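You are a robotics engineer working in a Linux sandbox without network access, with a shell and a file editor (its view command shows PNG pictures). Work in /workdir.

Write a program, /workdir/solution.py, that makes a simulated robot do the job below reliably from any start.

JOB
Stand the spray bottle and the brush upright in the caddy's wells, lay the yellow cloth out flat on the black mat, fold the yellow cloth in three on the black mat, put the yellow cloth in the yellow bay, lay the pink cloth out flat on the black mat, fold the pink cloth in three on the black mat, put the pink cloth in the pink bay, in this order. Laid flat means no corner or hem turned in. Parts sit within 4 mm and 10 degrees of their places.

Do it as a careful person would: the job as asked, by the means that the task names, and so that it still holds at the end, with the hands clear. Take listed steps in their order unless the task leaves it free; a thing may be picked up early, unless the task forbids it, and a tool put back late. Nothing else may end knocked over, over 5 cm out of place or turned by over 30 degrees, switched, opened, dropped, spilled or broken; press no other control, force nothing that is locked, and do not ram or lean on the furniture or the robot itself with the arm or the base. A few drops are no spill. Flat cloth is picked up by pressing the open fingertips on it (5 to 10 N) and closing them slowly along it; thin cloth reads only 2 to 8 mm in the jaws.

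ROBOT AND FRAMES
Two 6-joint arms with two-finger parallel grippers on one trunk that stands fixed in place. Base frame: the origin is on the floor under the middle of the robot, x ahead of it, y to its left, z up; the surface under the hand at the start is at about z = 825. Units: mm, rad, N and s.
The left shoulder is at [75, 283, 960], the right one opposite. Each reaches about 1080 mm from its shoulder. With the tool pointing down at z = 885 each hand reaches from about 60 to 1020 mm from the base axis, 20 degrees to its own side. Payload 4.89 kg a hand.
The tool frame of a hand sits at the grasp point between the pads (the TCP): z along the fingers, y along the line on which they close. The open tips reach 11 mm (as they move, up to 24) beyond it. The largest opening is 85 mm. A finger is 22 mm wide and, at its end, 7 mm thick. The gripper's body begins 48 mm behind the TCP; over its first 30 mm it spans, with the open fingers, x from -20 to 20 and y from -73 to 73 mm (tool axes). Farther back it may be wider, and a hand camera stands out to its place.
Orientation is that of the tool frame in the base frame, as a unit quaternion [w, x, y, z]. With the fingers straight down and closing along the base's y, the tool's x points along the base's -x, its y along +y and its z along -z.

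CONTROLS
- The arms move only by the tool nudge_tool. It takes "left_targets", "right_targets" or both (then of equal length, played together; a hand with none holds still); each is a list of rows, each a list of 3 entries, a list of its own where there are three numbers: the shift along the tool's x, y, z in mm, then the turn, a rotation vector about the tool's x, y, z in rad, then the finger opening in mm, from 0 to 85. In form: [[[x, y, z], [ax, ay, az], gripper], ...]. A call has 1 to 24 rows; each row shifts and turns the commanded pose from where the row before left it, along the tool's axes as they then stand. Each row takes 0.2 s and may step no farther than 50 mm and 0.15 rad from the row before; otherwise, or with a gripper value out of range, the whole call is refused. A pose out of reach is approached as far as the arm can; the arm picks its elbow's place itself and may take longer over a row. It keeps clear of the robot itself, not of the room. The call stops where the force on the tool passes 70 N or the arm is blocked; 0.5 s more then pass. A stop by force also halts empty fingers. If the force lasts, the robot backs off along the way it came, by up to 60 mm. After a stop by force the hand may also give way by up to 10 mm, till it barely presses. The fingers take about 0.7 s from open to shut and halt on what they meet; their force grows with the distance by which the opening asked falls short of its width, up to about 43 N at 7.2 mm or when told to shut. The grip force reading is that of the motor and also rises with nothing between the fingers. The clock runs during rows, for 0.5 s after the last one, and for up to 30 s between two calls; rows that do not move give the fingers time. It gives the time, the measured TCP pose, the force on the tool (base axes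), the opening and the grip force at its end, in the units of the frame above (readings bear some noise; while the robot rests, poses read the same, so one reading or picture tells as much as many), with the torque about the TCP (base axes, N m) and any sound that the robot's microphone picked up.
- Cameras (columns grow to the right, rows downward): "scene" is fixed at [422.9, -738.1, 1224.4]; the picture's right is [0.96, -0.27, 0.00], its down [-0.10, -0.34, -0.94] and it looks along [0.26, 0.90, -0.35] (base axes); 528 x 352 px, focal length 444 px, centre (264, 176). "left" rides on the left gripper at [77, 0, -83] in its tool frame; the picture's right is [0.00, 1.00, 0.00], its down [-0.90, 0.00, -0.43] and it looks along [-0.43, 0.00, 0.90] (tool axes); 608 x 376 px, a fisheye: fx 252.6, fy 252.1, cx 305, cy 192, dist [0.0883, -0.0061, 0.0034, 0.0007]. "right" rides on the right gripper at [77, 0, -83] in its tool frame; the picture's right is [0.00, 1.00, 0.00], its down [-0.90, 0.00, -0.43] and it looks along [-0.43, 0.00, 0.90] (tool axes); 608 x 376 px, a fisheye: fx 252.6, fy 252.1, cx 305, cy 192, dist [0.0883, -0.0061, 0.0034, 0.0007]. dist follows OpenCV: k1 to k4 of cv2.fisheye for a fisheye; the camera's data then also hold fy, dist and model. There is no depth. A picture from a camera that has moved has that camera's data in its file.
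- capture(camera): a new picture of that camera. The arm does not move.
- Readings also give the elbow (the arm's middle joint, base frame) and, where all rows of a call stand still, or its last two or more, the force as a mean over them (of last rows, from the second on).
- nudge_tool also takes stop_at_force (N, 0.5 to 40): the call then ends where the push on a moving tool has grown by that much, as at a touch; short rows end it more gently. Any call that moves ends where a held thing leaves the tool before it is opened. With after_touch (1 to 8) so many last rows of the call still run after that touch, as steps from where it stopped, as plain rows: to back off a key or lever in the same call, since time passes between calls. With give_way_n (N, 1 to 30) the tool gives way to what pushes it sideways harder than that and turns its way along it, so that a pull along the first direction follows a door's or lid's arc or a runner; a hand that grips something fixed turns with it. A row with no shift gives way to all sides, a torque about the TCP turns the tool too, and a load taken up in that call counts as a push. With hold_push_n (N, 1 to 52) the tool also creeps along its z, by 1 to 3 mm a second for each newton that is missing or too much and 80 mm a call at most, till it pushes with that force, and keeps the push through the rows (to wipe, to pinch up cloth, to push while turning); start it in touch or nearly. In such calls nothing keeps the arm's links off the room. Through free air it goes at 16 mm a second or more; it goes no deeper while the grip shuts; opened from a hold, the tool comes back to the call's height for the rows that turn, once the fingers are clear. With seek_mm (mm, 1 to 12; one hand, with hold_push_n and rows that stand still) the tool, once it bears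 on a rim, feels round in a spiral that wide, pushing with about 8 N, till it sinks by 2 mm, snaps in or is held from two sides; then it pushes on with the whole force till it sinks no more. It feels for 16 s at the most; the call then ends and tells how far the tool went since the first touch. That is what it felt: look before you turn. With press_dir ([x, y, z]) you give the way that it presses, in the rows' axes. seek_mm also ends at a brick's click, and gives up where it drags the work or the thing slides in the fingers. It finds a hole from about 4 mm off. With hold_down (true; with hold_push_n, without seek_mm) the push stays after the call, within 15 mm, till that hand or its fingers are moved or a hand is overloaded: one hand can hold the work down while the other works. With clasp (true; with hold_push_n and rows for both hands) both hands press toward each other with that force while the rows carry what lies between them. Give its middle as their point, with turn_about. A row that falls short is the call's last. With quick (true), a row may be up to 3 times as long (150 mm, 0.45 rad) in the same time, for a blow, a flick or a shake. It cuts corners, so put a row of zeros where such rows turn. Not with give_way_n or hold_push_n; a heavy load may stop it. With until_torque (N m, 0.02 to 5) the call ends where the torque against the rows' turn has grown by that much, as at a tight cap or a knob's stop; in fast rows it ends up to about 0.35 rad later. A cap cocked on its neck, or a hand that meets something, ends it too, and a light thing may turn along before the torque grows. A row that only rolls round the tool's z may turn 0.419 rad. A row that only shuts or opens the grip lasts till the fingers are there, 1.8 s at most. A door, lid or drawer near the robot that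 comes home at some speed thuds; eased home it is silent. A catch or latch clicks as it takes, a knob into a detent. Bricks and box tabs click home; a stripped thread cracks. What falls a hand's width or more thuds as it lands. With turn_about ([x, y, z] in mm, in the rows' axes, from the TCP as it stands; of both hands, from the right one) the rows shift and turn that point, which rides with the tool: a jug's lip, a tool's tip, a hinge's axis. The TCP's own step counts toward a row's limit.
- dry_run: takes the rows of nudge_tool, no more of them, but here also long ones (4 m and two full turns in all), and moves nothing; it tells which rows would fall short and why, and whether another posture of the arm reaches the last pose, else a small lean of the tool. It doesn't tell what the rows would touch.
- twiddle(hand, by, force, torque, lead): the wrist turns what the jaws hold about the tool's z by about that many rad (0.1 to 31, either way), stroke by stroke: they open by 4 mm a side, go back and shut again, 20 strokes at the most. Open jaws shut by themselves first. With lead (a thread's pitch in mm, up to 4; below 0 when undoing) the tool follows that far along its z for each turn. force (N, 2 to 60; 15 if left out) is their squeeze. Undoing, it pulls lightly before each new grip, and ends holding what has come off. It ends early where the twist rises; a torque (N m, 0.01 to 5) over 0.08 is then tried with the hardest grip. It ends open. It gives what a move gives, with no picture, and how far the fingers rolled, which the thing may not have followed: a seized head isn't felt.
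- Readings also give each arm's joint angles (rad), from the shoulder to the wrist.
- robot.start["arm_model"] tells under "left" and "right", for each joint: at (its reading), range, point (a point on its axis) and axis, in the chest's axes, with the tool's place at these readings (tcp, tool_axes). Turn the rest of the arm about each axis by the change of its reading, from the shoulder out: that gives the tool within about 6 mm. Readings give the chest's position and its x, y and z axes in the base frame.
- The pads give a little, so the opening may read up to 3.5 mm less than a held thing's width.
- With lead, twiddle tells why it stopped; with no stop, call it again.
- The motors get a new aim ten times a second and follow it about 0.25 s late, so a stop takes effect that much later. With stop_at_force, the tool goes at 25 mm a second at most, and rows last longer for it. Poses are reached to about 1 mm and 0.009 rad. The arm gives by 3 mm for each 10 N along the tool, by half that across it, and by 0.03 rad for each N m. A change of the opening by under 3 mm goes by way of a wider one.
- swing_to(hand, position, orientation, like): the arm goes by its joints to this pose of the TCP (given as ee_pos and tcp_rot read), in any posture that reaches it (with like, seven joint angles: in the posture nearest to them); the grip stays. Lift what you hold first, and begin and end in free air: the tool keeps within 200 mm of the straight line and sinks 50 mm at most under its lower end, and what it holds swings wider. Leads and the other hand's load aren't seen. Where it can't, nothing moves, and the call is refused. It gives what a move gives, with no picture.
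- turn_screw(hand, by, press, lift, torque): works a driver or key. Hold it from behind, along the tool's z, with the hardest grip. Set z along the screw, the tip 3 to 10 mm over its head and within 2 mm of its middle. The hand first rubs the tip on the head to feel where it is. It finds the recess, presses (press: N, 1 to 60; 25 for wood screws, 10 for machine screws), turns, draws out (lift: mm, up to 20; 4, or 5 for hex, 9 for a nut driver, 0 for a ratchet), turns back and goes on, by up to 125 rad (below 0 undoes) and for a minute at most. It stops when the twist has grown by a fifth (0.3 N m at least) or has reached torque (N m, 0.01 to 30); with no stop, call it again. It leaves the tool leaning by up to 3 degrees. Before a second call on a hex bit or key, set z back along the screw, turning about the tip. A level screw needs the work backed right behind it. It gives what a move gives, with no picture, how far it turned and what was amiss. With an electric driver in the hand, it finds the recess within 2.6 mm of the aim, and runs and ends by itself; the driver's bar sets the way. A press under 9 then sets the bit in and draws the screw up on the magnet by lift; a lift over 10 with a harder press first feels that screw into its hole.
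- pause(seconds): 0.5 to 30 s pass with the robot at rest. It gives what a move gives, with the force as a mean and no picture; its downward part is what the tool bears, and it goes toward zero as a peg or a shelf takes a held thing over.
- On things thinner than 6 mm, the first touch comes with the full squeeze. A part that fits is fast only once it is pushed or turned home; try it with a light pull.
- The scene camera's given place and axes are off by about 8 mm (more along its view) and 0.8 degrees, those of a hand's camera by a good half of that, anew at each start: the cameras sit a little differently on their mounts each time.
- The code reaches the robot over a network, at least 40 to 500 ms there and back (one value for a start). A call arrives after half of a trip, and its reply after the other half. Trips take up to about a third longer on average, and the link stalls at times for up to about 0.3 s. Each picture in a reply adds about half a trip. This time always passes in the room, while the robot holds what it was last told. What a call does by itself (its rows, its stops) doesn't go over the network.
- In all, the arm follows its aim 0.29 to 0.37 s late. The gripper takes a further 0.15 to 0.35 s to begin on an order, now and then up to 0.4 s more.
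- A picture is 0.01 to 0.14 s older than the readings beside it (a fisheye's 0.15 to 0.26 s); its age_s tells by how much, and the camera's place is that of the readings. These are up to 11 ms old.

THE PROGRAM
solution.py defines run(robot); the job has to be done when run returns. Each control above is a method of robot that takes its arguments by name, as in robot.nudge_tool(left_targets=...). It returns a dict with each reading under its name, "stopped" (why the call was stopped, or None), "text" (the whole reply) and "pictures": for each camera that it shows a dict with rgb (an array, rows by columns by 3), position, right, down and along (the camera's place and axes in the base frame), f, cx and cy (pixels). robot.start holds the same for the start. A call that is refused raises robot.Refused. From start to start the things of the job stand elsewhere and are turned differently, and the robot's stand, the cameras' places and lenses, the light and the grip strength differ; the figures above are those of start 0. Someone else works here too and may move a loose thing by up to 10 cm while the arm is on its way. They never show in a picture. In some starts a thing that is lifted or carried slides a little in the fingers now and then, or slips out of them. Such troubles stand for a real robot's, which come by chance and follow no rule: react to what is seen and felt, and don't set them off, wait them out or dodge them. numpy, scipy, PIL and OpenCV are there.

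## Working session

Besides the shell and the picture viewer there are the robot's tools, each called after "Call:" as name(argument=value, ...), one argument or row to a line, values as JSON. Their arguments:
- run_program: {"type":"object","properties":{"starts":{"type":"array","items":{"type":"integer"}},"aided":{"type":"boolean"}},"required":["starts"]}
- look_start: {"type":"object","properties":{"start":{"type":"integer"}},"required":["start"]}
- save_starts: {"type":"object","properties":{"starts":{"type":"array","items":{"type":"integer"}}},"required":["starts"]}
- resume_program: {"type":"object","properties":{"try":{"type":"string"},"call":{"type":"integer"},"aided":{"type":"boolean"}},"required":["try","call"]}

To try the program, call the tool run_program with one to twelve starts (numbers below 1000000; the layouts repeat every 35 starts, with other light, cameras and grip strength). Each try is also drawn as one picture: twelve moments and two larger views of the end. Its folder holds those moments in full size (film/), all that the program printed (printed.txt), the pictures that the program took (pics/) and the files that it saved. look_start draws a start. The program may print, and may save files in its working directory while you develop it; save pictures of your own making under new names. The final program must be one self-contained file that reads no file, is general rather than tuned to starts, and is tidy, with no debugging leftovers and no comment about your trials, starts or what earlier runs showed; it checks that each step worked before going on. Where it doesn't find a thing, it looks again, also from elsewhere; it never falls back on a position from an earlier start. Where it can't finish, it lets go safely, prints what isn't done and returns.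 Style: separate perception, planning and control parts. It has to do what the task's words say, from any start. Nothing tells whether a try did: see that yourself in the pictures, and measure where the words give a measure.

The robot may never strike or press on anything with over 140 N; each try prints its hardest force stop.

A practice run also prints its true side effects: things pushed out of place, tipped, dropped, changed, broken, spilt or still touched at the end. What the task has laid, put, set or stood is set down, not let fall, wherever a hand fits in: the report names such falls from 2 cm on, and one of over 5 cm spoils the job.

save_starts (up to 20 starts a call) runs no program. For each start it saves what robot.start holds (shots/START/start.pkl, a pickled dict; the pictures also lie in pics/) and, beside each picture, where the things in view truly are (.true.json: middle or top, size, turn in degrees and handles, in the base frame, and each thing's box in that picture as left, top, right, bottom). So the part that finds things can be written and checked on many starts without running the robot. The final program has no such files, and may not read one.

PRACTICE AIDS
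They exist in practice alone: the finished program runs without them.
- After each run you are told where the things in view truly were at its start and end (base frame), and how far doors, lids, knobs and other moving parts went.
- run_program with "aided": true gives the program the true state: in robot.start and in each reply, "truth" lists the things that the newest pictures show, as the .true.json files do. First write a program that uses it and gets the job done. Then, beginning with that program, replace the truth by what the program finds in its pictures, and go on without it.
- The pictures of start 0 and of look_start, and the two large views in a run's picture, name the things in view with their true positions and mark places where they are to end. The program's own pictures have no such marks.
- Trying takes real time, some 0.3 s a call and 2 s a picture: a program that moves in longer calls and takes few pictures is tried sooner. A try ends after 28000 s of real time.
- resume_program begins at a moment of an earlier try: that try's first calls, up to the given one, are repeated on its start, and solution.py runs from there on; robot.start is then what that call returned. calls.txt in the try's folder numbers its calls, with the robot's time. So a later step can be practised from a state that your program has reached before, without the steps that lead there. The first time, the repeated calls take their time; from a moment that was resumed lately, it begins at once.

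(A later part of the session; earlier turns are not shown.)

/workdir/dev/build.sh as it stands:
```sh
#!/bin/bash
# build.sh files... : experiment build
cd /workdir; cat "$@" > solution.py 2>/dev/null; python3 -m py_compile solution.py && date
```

View /tmp/a.png

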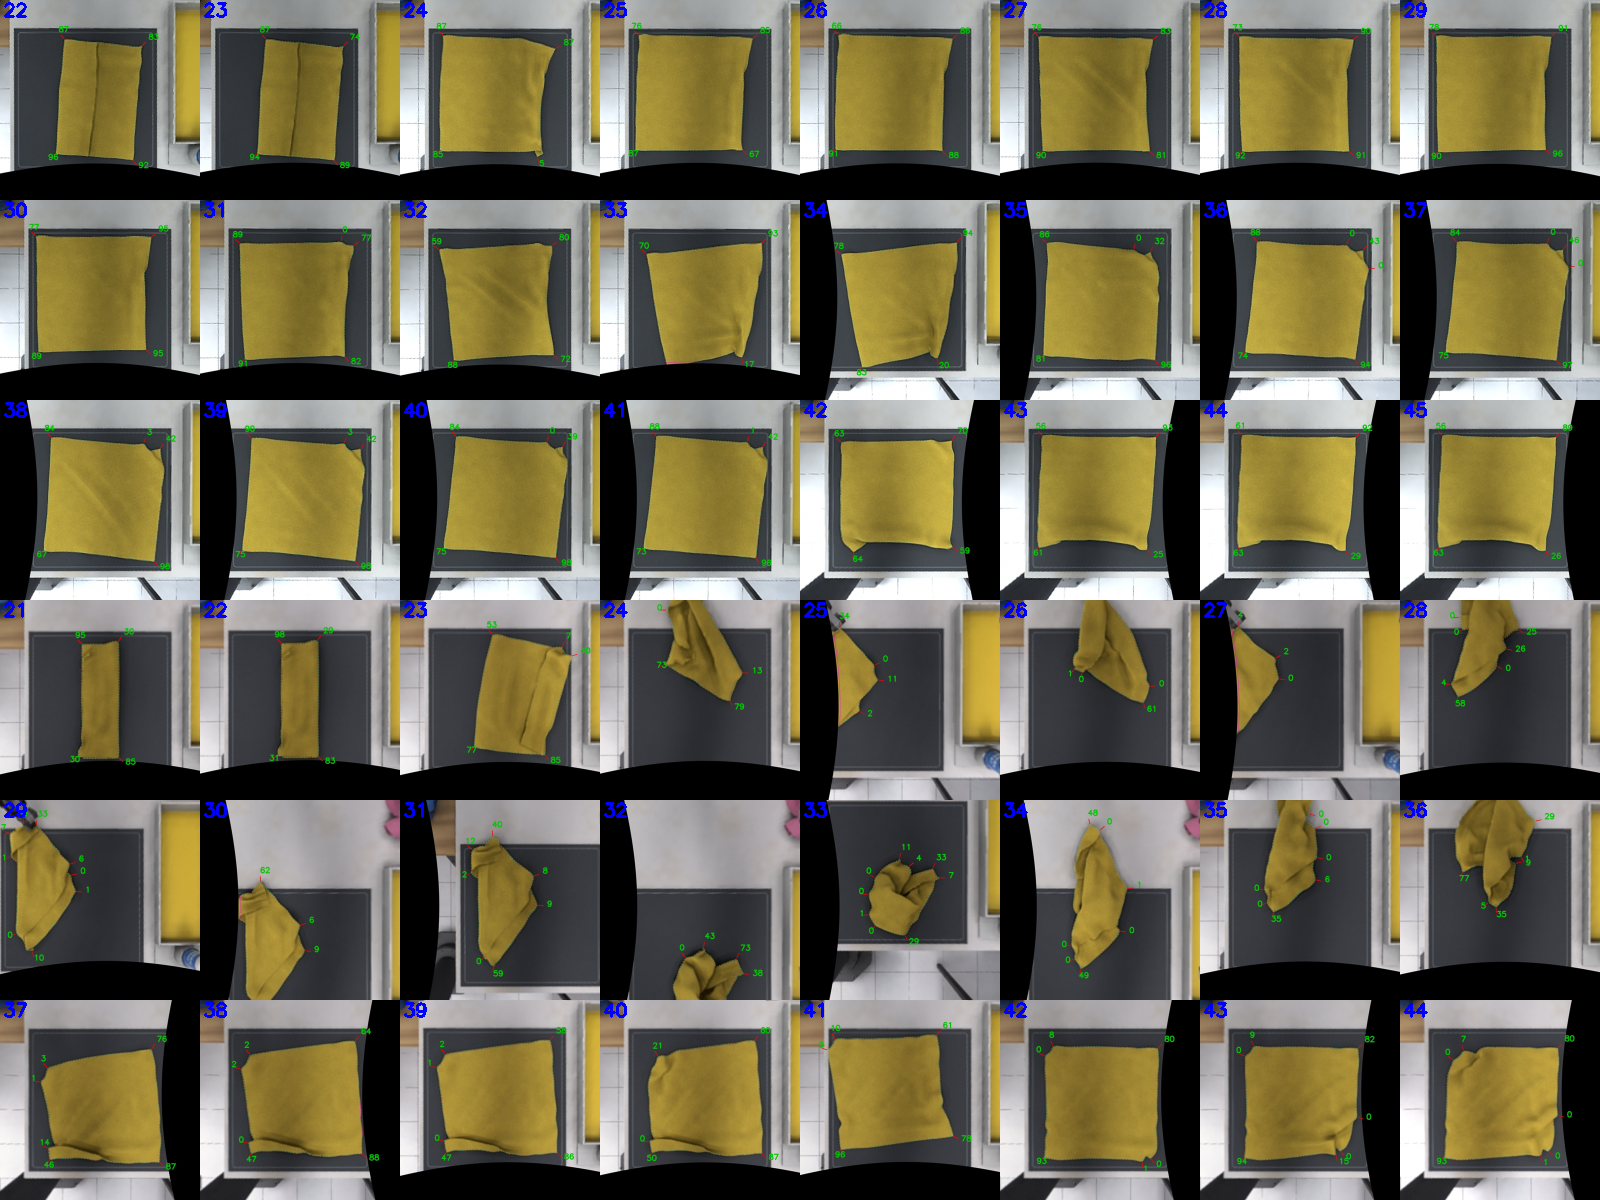

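View /tmp/b.png

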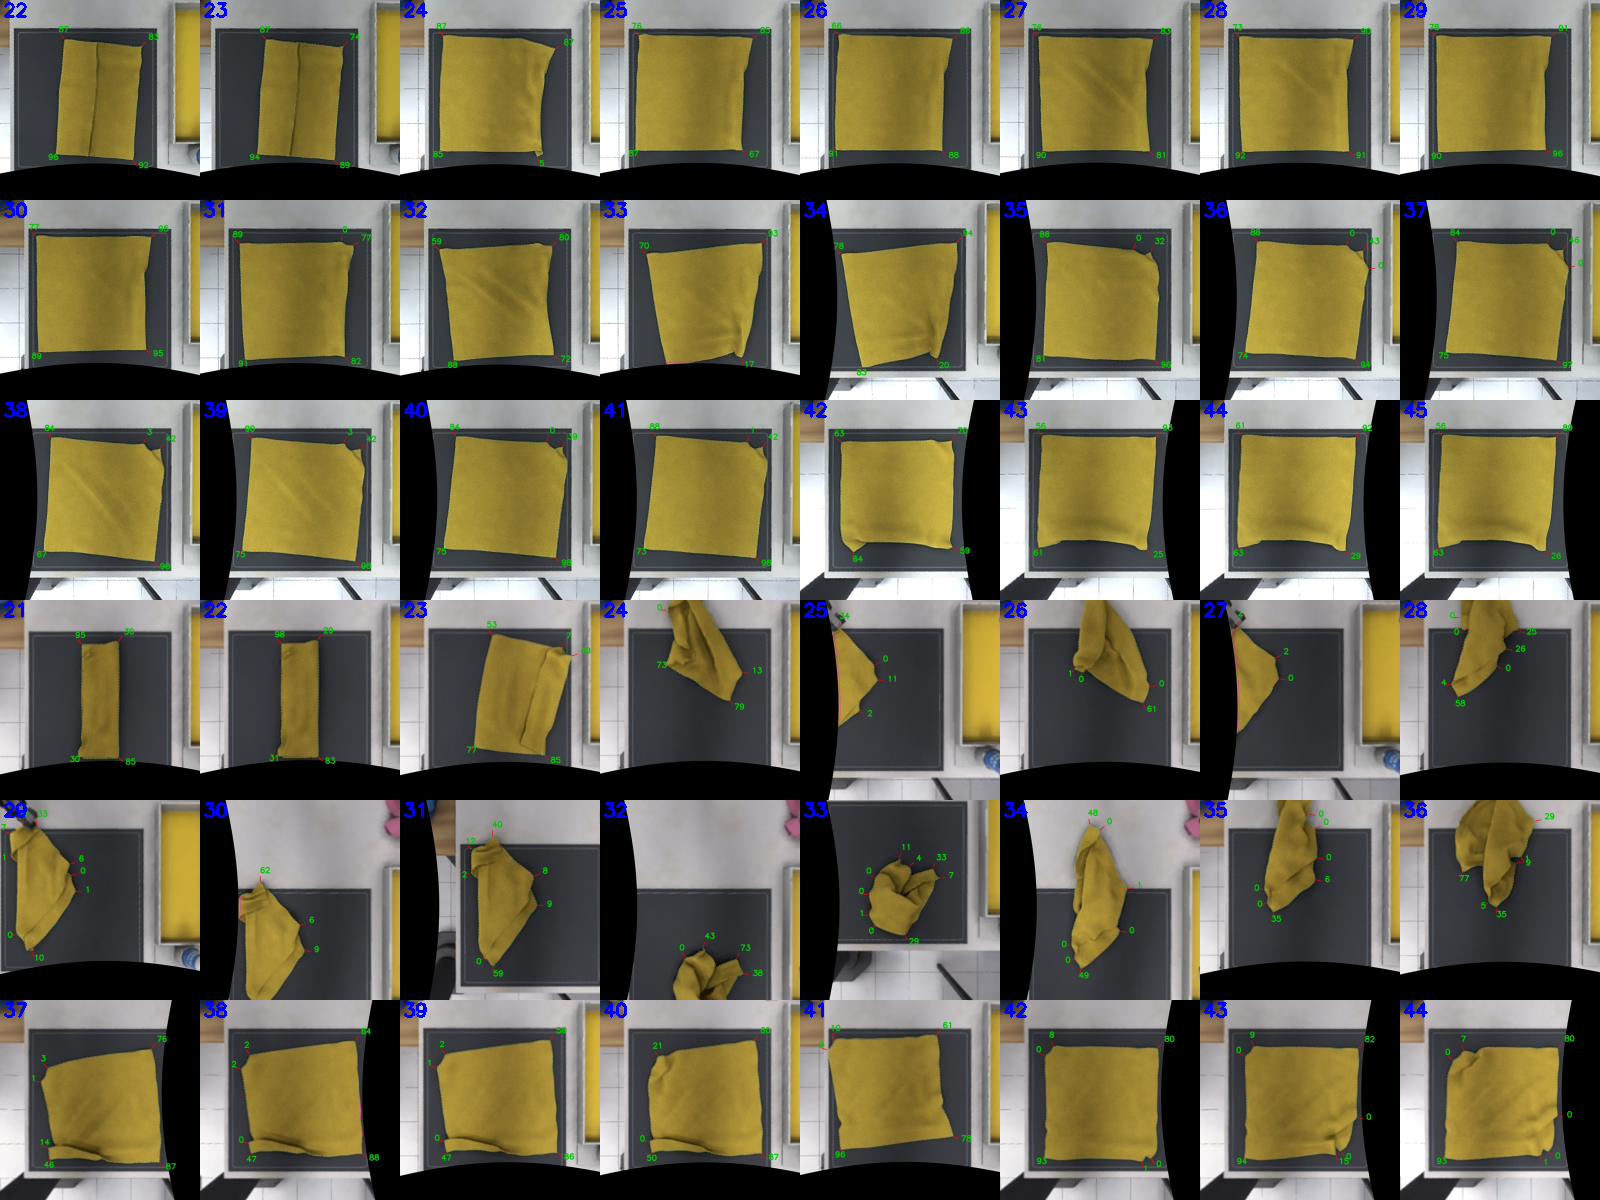

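```bash
cd /workdir; ls; wc -l src/*.py dev/*.py; ls runs | tail -30; cat dev/b.sh
```

```text
__pycache__
dev
old
pics
runs
shots
solution.py
src
start0
   114 src/10_geometry.py
   169 src/20_camera.py
   254 src/21_cloth.py
   231 src/22_things.py
   112 src/30_arms.py
   128 src/31_holds.py
   232 src/32_grips.py
   111 src/40_control.py
    77 src/41_bench.py
   103 src/42_thing_hand.py
   269 src/43_cloth_hands.py
    63 src/50_scene.py
   164 src/51_things_job.py
   305 src/52_cloth_job.py
    36 src/60_run.py
    26 dev/acts.py
    15 dev/after.py
    21 dev/baydata.py
    13 dev/bayratio.py
    10 dev/bays.py
    37 dev/cam.py
    14 dev/corners.py
   100 dev/dbg.py
     0 dev/e0.py
    33 dev/e1.py
    16 dev/e10.py
    21 dev/e11.py
    20 dev/e12.py
    38 dev/e13.py
    25 dev/e14.py
    13 dev/e15.py
    17 dev/e2.py
    38 dev/e3.py
    51 dev/e4.py
    53 dev/e5.py
    19 dev/e6.py
    28 dev/e7.py
    51 dev/e8.py
   135 dev/e9.py
     8 dev/ed.py
    93 dev/fake.py
    66 dev/lib0.py
    84 dev/lib1.py
    14 dev/load.py
    12 dev/mont.py
    10 dev/pick.py
    15 dev/pinchstat.py
    10 dev/sn.py
     8 dev/snaps.py
    16 dev/summ.py
     9 dev/summ2.py
    12 dev/t1.py
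     4 dev/t2.py
    12 dev/t3.py
     9 dev/t4.py
    16 dev/t5.py
    17 dev/t6.py
    11 dev/tops.py
    37 dev/x1.py
    61 dev/x2.py
    31 dev/x3.py
   124 dev/x4.py
    11 dev/x5.py
  3852 total
018_start1111
018_start1112
018_start1114
018_start1115
018_start1116
018_start1119
019_start1120
019_start1121
019_start1123
019_start1126
019_start1129
019_start1131
019_start1133
019_start1137
019_start1140
019_start1142
019_start1148
019_start1152
020_start1155
020_start1156
020_start1157
020_start1158
020_start1159
020_start1160
020_start1161
020_start1162
020_start1163
020_start1164
020_start1165
020_start1166
#!/bin/bash
cd /workdir; dev/build.sh src/[0-9]*.py "$@"
```

```bash
cd /workdir; cat src/52_cloth_job.py src/60_run.py
```

```text
# ----------------------------------------------------------------------------
# The job: one cloth from its heap to its bay
# ----------------------------------------------------------------------------

MOST_LAYS, MOST_ROUNDS = 14, 4
SEARCH_PLACES = ((0.0, 290.0), (200.0, 310.0), (0.0, 0.0), (100.0, 400.0))
HEM_OPENING, HEM_INSET, HEM_MARGIN = 32.0, 16.0, 18.0
FIRST_FLAP, STRIP_WIDTH = 78.0, 84.0
SCOOP_OPENING, SCOOP_GAP, SCOOP_PUSH, THREE_LAYERS = 39.0, 4.0, 7.0, 2.3
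SCOOPS = ((3.2, 28.0), (4.2, 40.0), (3.6, 20.0))        # the strip's thickness, and the fingers' distance from its ends
MOST_TRAILING, BAY_FLOOR, SLIP = 85.0, CADDY_FLOOR - MAT_THICKNESS, 3.5


class ClothJob:
    def __init__(self, scene, colour):
        self.scene, self.hands, self.mat, self.colour = scene, scene.hands, scene.mat, colour
        self.planner = Planner(scene.mat, scene.obstacles)
        self.work = ClothHands(scene.hands, self.planner)
        self.rng, self.last_seen, self.open_side = np.random.default_rng(VAR), None, np.zeros(2)
        self.empty_bay, self.put = None, False

    # Looking

    def _on_table(self, u, v):
        """Where cloth can lie outside the caddy, whose floors have the cloths' colours."""
        local = self.planner.obstacles.caddy.local(self.mat.world(np.stack([u, v], -1)))
        return (u > -175) & (np.abs(local[..., :2]) > CADDY_SIZE / 2 + 1).any(-1)

    def _look(self, centre, looks):
        """The cloth's outline in a picture from above a place."""
        hand = RIGHT if centre[1] < 170 else LEFT
        centre = np.asarray(centre, float)
        goals = {hand: self.planner.view(hand, centre, looks if hand == RIGHT else (U,), self.hands.aim[hand].yaw)}
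        if OTHER[hand] not in self.work.held:
            goals[OTHER[hand]] = self.work.parked(OTHER[hand])
        self.work.travel(goals)
        outline = find_cloth(self.hands.look(hand), self.mat, self.colour, self._on_table, centre)
        if outline: log('view', _n[0], 'area %.0f' % outline.area, 'hid %d' % outline.hidden.sum(), [(int(k.at[0]), int(k.at[1]), int(100 * k.trust)) for k in outline.corners if k.trust > 0.1])
        return outline

    def _search(self):
        for place in ([] if self.last_seen is None else [self.last_seen]) + list(SEARCH_PLACES):
            outline = self._look(place, (U, -U) if 80 < place[1] else (U, V, -U, -V))
            if outline is None:
                continue
            if outline.hidden.sum() > 10 or norm(outline.centre - place) > 110:
                long_way = np.argmax(np.ptp(outline.points, axis=0))
                outline = self._look(outline.centre, ((V, -V), (U, -U))[long_way]) or outline
            self.last_seen = outline.centre
            return outline
        return None

    def survey(self):
        """The cloth's whole outline, looked for where it was last, then all over the table and in the caddy."""
        outline = self._search() or (self._fetch_from_caddy() and self._search())
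        if not outline:
            raise Failed(f"the {self.colour} cloth was not found")
        return outline

    def _bay(self):
        caddy = self.scene.obstacles.caddy
        return Frame(caddy.world(BAYS[self.colour]), caddy.yaw)

    def _bay_picture(self):
        view = self.scene.measure_caddy(BAYS[self.colour] + 52 * U)
        DEBUG_bay(self, view)
        return BayPicture(view, self._bay())

    def _strip_in_bay(self):
        """The folded cloth as it lies in its bay; None if it doesn't."""
        picture = self._bay_picture()
        strip, over = picture.strip(self.empty_bay), picture.over_walls(self.colour)
        log('INBAY', strip and (strip.centre.round(1), round(np.degrees(strip.angle), 1)), over, DEBUG_true(self, self._bay()))
        return strip if over <= 15 and not DEBUG_force(self, 'bay') else None

    # Laying out

    def lay_flat(self):
        """Lays the cloth out, again and again, till it is seen to lie flat; gives its box."""
        vain = 0
        for _ in range(MOST_LAYS):
            box = Box(self.survey())
            if box.spread():
                box, vain = self._smooth(box), 0
            if box.flat():
                return box
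            vain += 1
            self._lay_anew(box.outline, vain % 3 > 0)
        raise Failed(f"the {self.colour} cloth would not lie flat")

    def _lay_anew(self, outline, by_hem):
        """Takes the cloth by both ends of a hem, at once or one by one, and lays it out."""
        work = self.work
        lay = by_hem and self.planner.hem(outline, self.open_side, self.rng)
        self.open_side = np.zeros(2)
        if lay:
            log('HEM', [(p.at.round(), round(p.trust, 2)) for p in lay.pinches.values()], lay.lane.drag, kinds(lay))
            self._take(lay.pinches)
        else:
            pinch = self.planner.single(outline, self.rng)
            if pinch is None:
                raise Failed(f"the {self.colour} cloth lies out of reach")
            log('ONE', pinch.at.round(), round(pinch.trust, 2), np.degrees(norm(pinch.lean)).round())
            work.travel({RIGHT: work.parked(RIGHT)})
            self._take({LEFT: pinch})
        for offset in deg([0, 50, -50]):
            if list(work.held) != [LEFT]:
                break
            work.travel({RIGHT: work.parked(RIGHT)})
            self.last_seen = np.array([0.0, 130.0])
            if not work.trail_out(self.planner.trail_turn(work.grip(LEFT), offset)[0]) or work.held[LEFT].trust < 0.45:
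                break
            lay = self._take_second((0.0, 0.0), (V,), True)
            if lay and lay.lane is DIAGONAL_LANE:
                work.lay_out(lay)
                work.let_go([h for h in work.held if h == RIGHT])
                lay = LEFT in work.held and self._take_second((60.0, 0.0), (U, V), False)
        if len(work.held) == 2:
            work.lay_out(lay)
            self.last_seen = np.zeros(2)
        work.set_down()

    def _take(self, pinches):
        """Pinches corners; a hand that comes up empty looks again and tries once more."""
        if self.work.pinch(pinches):
            return
        for hand in [h for h in pinches if h not in self.work.held]:
            old = pinches[hand]
            self.hands.move({hand: self.planner.pose(old, 70.0)._replace(grip=OPEN)})
            outline = find_cloth(self.hands.look(hand), self.mat, self.colour, self._on_table, old.at, 110)
            near = [c for c in (outline.corners if outline else []) if norm(c.at - old.at) < 50]
            corner = max(near, key=lambda c: c.trust, default=None)
            options = self.planner.corner_pinches(hand, corner, len(pinches) == 1) if corner else []
            options = [p for p in options if abs(p.yaw - old.yaw) < 0.5]
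            log('RETRY', hand, corner and round(corner.trust, 2), len(options))
            if options:
                self.work.pinch({hand: old._replace(at=options[0].at + 3 * old.inward)})

    def _take_second(self, place, looks, may_be_opposite):
        """Takes another corner with the right hand while the left holds one; gives the lay for the two."""
        outline = self._look(place, looks)
        lay = outline and self.planner.second(outline, self.work.grip(LEFT), may_be_opposite)
        if lay:
            log('DIAG' if lay.lane is DIAGONAL_LANE else 'SECOND', lay.pinches[RIGHT].at.round(), round(lay.pinches[RIGHT].trust, 2), 'd', round(norm(lay.pinches[RIGHT].at - lay.pinches[LEFT].at)), lay.lane.drag, kinds(lay), np.degrees(norm(lay.pinches[LEFT].lean)).round())
            self.hands.move({LEFT: Pose(lean=lay.pinches[LEFT].lean)})
            self._take({RIGHT: lay.pinches[RIGHT]})
        return lay if RIGHT in self.work.held else None

    def _smooth(self, box):
        """Rolls out the turned corners of a spread cloth and draws it square on the mat; gives its last box."""
        unrolled = []
        for attempt in range(7):
            DEBUG_box(self, box)
            blunt = box.blunt_corners()
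            if box.flat() or not box.spread() or len(blunt) > 2 or attempt == 6 or any(unrolled.count(s) > 1 for s in blunt):
                break
            if blunt and (attempt or box.outline.area > 0.93 * CLOTH_SIDE ** 2):
                signs = min(blunt, key=unrolled.count)
                log('UNROLL', signs, box.creased_at(signs))
                moves = unrolling_moves(box, signs, box.creased_at(signs))
                unrolled.append(signs)
            else:
                moves = (attempt % 2 and stretching_moves(box)) or smoothing_moves(box)
                log('SLIDE', [(h[0], at.round(), d.round()) for h, (at, d) in moves.items()])
            self.work.slide(moves)
            self.last_seen = np.zeros(2)
            box = Box(self.survey())
        return box

    # Folding

    def fold_in_three(self, box):
        """Folds both sides of the flat cloth over its middle; gives the strip's box, None if a fold went wrong."""
        work = self.work
        for side, floor, width in ((-1, 2.0, CLOTH_SIDE - FIRST_FLAP), (1, 4.0, STRIP_WIDTH)):
            across = -side * box.axes[0]
            rims = {h: Corner(box.hem_point(0, side, SIDE[h] * (box.size[1] / 2 - HEM_MARGIN)), across, 1.0) for h in HANDS}
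            pinches = self.planner.pair(rims, HEM_INSET, HEM_OPENING)
            if pinches and not work.pinch(pinches):
                work.pinch({h: p._replace(at=p.at + 6 * across) for h, p in pinches.items() if h not in work.held})
            if len(work.held) < 2:
                work.undo_pinch(list(work.held))
                return None
            places = work.turn_over(box.point((side * (width - box.size[0] / 2), 0)), across, floor)
            self.last_seen = box.point((-side * (box.size[0] - width) / 2, 0))
            self.open_side = across
            work.comb({h: pinch._replace(at=places[h] - 16 * across) for h, pinch in pinches.items()}, floor)
            box = Box(self.survey())
            DEBUG_folded(self, 'FOLDED', box)
            if not box.folded_to(width) or DEBUG_force(self, 'fold%d' % side):
                return None
        return box

    # Putting away

    def _scoop(self, box, thickness, margin):
        """Takes the strip's near edge with all its layers: the outer fingers start on the mat beside it."""
        a, b = box.axes
        pinches = {}
        for hand in HANDS:
            rim = Corner(box.hem_point(0, -1, SIDE[hand] * (box.size[1] / 2 - margin)), a, 1.0)
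            options = self.planner.pinches(hand, rim, SCOOP_OPENING / 2 - SCOOP_GAP, SCOOP_OPENING)
            if not options:
                return False
            pinches[hand] = min(options, key=lambda p: SIDE[hand] * direction(p.yaw - self.mat.yaw) @ b)
        log('STRIP')
        return self.work.pinch(pinches, thickness)

    def _take_strip(self, box):
        """Scoops the strip up till both hands have enough of it; gives its last box, None if it came undone."""
        for scoop in SCOOPS:
            if self._scoop(box, *scoop) and (min(map(self.hands.width, HANDS)) > THREE_LAYERS or scoop is SCOOPS[-1]) and not DEBUG_force(self, 'scoop'):
                return box
            self.work.undo_pinch(list(self.work.held), 4.0, 2.0)
            box = Box(self.survey())
            DEBUG_folded(self, 'AGAIN', box)
            if not box.folded_to(STRIP_WIDTH):
                break
        return None

    def _hangs_folded(self):
        """Whether no flap of the lifted strip has fallen open to trail on the mat."""
        reach = [trailing(self.hands.look(h), self.mat, self.colour, HANGING_PLACE) for h in HANDS]
        log('HANG', np.round(reach), DEBUG_true(self, self.mat)); DEBUG_lose(self)
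        return max(reach) < MOST_TRAILING and not DEBUG_force(self, 'hang')

    def _comb_ends(self, strip):
        """Strokes down the top flap's two corners, which the fingers have left standing."""
        bay = self._bay()
        for end in (1, -1):
            drag = turned(unit((-33, 37 * end)), bay.yaw + strip.angle - self.mat.yaw)
            pin = self.mat.local(bay.world(strip.centre + turned(78.0 * end * V, strip.angle)))[:2]
            options = [pinch._replace(at=pin - back * drag) for back in (0, 5, 10, 16) for pinch in self.planner.pinches(
                RIGHT, Corner(pin, drag, 0.0), COMB_OPENING / 2 - back, COMB_OPENING, may_lean=True, room=2.0)]
            log('   combend', end, len(options), options and (options[0].at - pin, np.degrees(options[0].lean)))
            if options:
                self.work.comb({RIGHT: options[0]}, BAY_FLOOR + 4.0)

    def _centred(self, allowed):
        """Slides the strip to the middle of its bay. False if it isn't seen to lie there."""
        for _ in range(3):
            strip = self._strip_in_bay()
            if strip is None or (norm(strip.centre) < allowed and abs(strip.angle) < deg(5)):
                break
            bay = self._bay()
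            log('NUDGE')
            self.work.shift_strip(Frame(bay.world(strip.centre), bay.yaw + strip.angle),
                                  Frame(bay.world(-SLIP * unit(strip.centre)), bay.yaw))
        return strip is not None

    def _fetch_from_caddy(self):
        """Takes the cloth back to the mat from wherever it lies in or on the caddy. False if none was got."""
        places = self._bay_picture().likely_cloth(self.empty_bay, self.colour)
        inside = (np.abs(self._bay().local(places)[:, :2]) < BAY_SIZE / 2).all(1)
        tried = []
        for at in self.mat.local(np.r_[places[inside], places[~inside]])[:, :2]:
            if len(tried) < 4 and all(norm(at - other) > 50 for other in tried):
                options = [p for way in (V, U) for p in self.planner.pinches(RIGHT, Corner(at, way, 0.0), 0.0, 40.0)]
                if options:
                    tried.append(at)
                    log('FETCH', at.round())
                    if self.work.pinch({RIGHT: options[0]}, floor=BAY_FLOOR + 4.0):
                        self.work.bring_back()
                        self.last_seen, self.open_side = np.zeros(2), np.zeros(2)
                        return True
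        return False

    def put_away(self, box):
        """Carries the strip to its bay. True if it is seen to lie there; if not, it is taken back to the mat."""
        work = self.work
        self.empty_bay = self._bay_picture()
        box = self._take_strip(box)
        if box is None:
            return False
        bay = self._bay()
        places = {h: (work.where(h)[:2] - box.centre) @ box.axes.T - SIDE[h] * V - SCOOP_PUSH * U for h in HANDS}
        if not (work.hoist_strip(bay, places, bay.yaw - self.mat.yaw - box.angle) and self._hangs_folded()
                and work.carry_strip(bay, places)):
            work.bring_back()
            return False
        work.bed_strip(bay, places)
        strip = self._strip_in_bay()
        if strip:
            self._comb_ends(strip)
        if strip and self._centred(3.0):
            return True
        self._fetch_from_caddy()
        return False

    def do(self):
        """Lays the cloth out, folds it and puts it away, unless it is seen to lie in its bay as it was put."""
        if self.put and self._centred(7.0):
            return
        self.put, self.empty_bay = False, self.empty_bay or self._bay_picture()
        log('CLOTH', self.colour)
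        for _ in range(MOST_ROUNDS):
            box = self.lay_flat(); say(self.hands, 'FLAT')
            box = self.fold_in_three(box)
            self.put = bool(box) and self.put_away(box)
            if self.put:
                say(self.hands, 'DONE ' + self.colour)
                return
        raise Failed(f"the {self.colour} cloth could not be folded and put in its bay")


# ----------------------------------------------------------------------------
# The job: its steps in their order
# ----------------------------------------------------------------------------

def attempt(robot, bench, step):
    """Does a step and gives None; or lets go of everything and gives why it could not be done."""
    try:
        step()
    except (Failed, robot.Refused) as trouble:
        log('FAILED', trouble)
        try:
            bench.clear()
        except (Failed, robot.Refused) as further:
            print(f"The hands could not be cleared: {further}.")
        return str(trouble)
    return None


def run(robot):
    robot = DEBUG_begin(robot)
    try:
        scene = Scene(Hands(robot))
    except (Failed, robot.Refused) as trouble:
        print(f"Nothing is done: {trouble}.")
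        return
    things = ThingsJob(scene)
    steps = {f"stand the {thing.name} in its well": partial(things.stand_in_well, thing) for thing in THINGS}
    steps.update({f"lay out, fold and put away the {colour} cloth": ClothJob(scene, colour).do for colour in DEBUG_colours()})
    steps["take the hands away"] = scene.bench.clear
    for _ in range(2):          # each step looks first, so the second pass only does again what has come undone
        troubles = {name: attempt(robot, scene.bench, step) for name, step in steps.items()}
        say(scene.hands, 'PASS')
    undone = [f"Not done: {name}; {trouble}." for name, trouble in troubles.items() if trouble]
    print("\n".join(undone) or "Both things stand in their wells and both cloths lie folded in their bays.")
```

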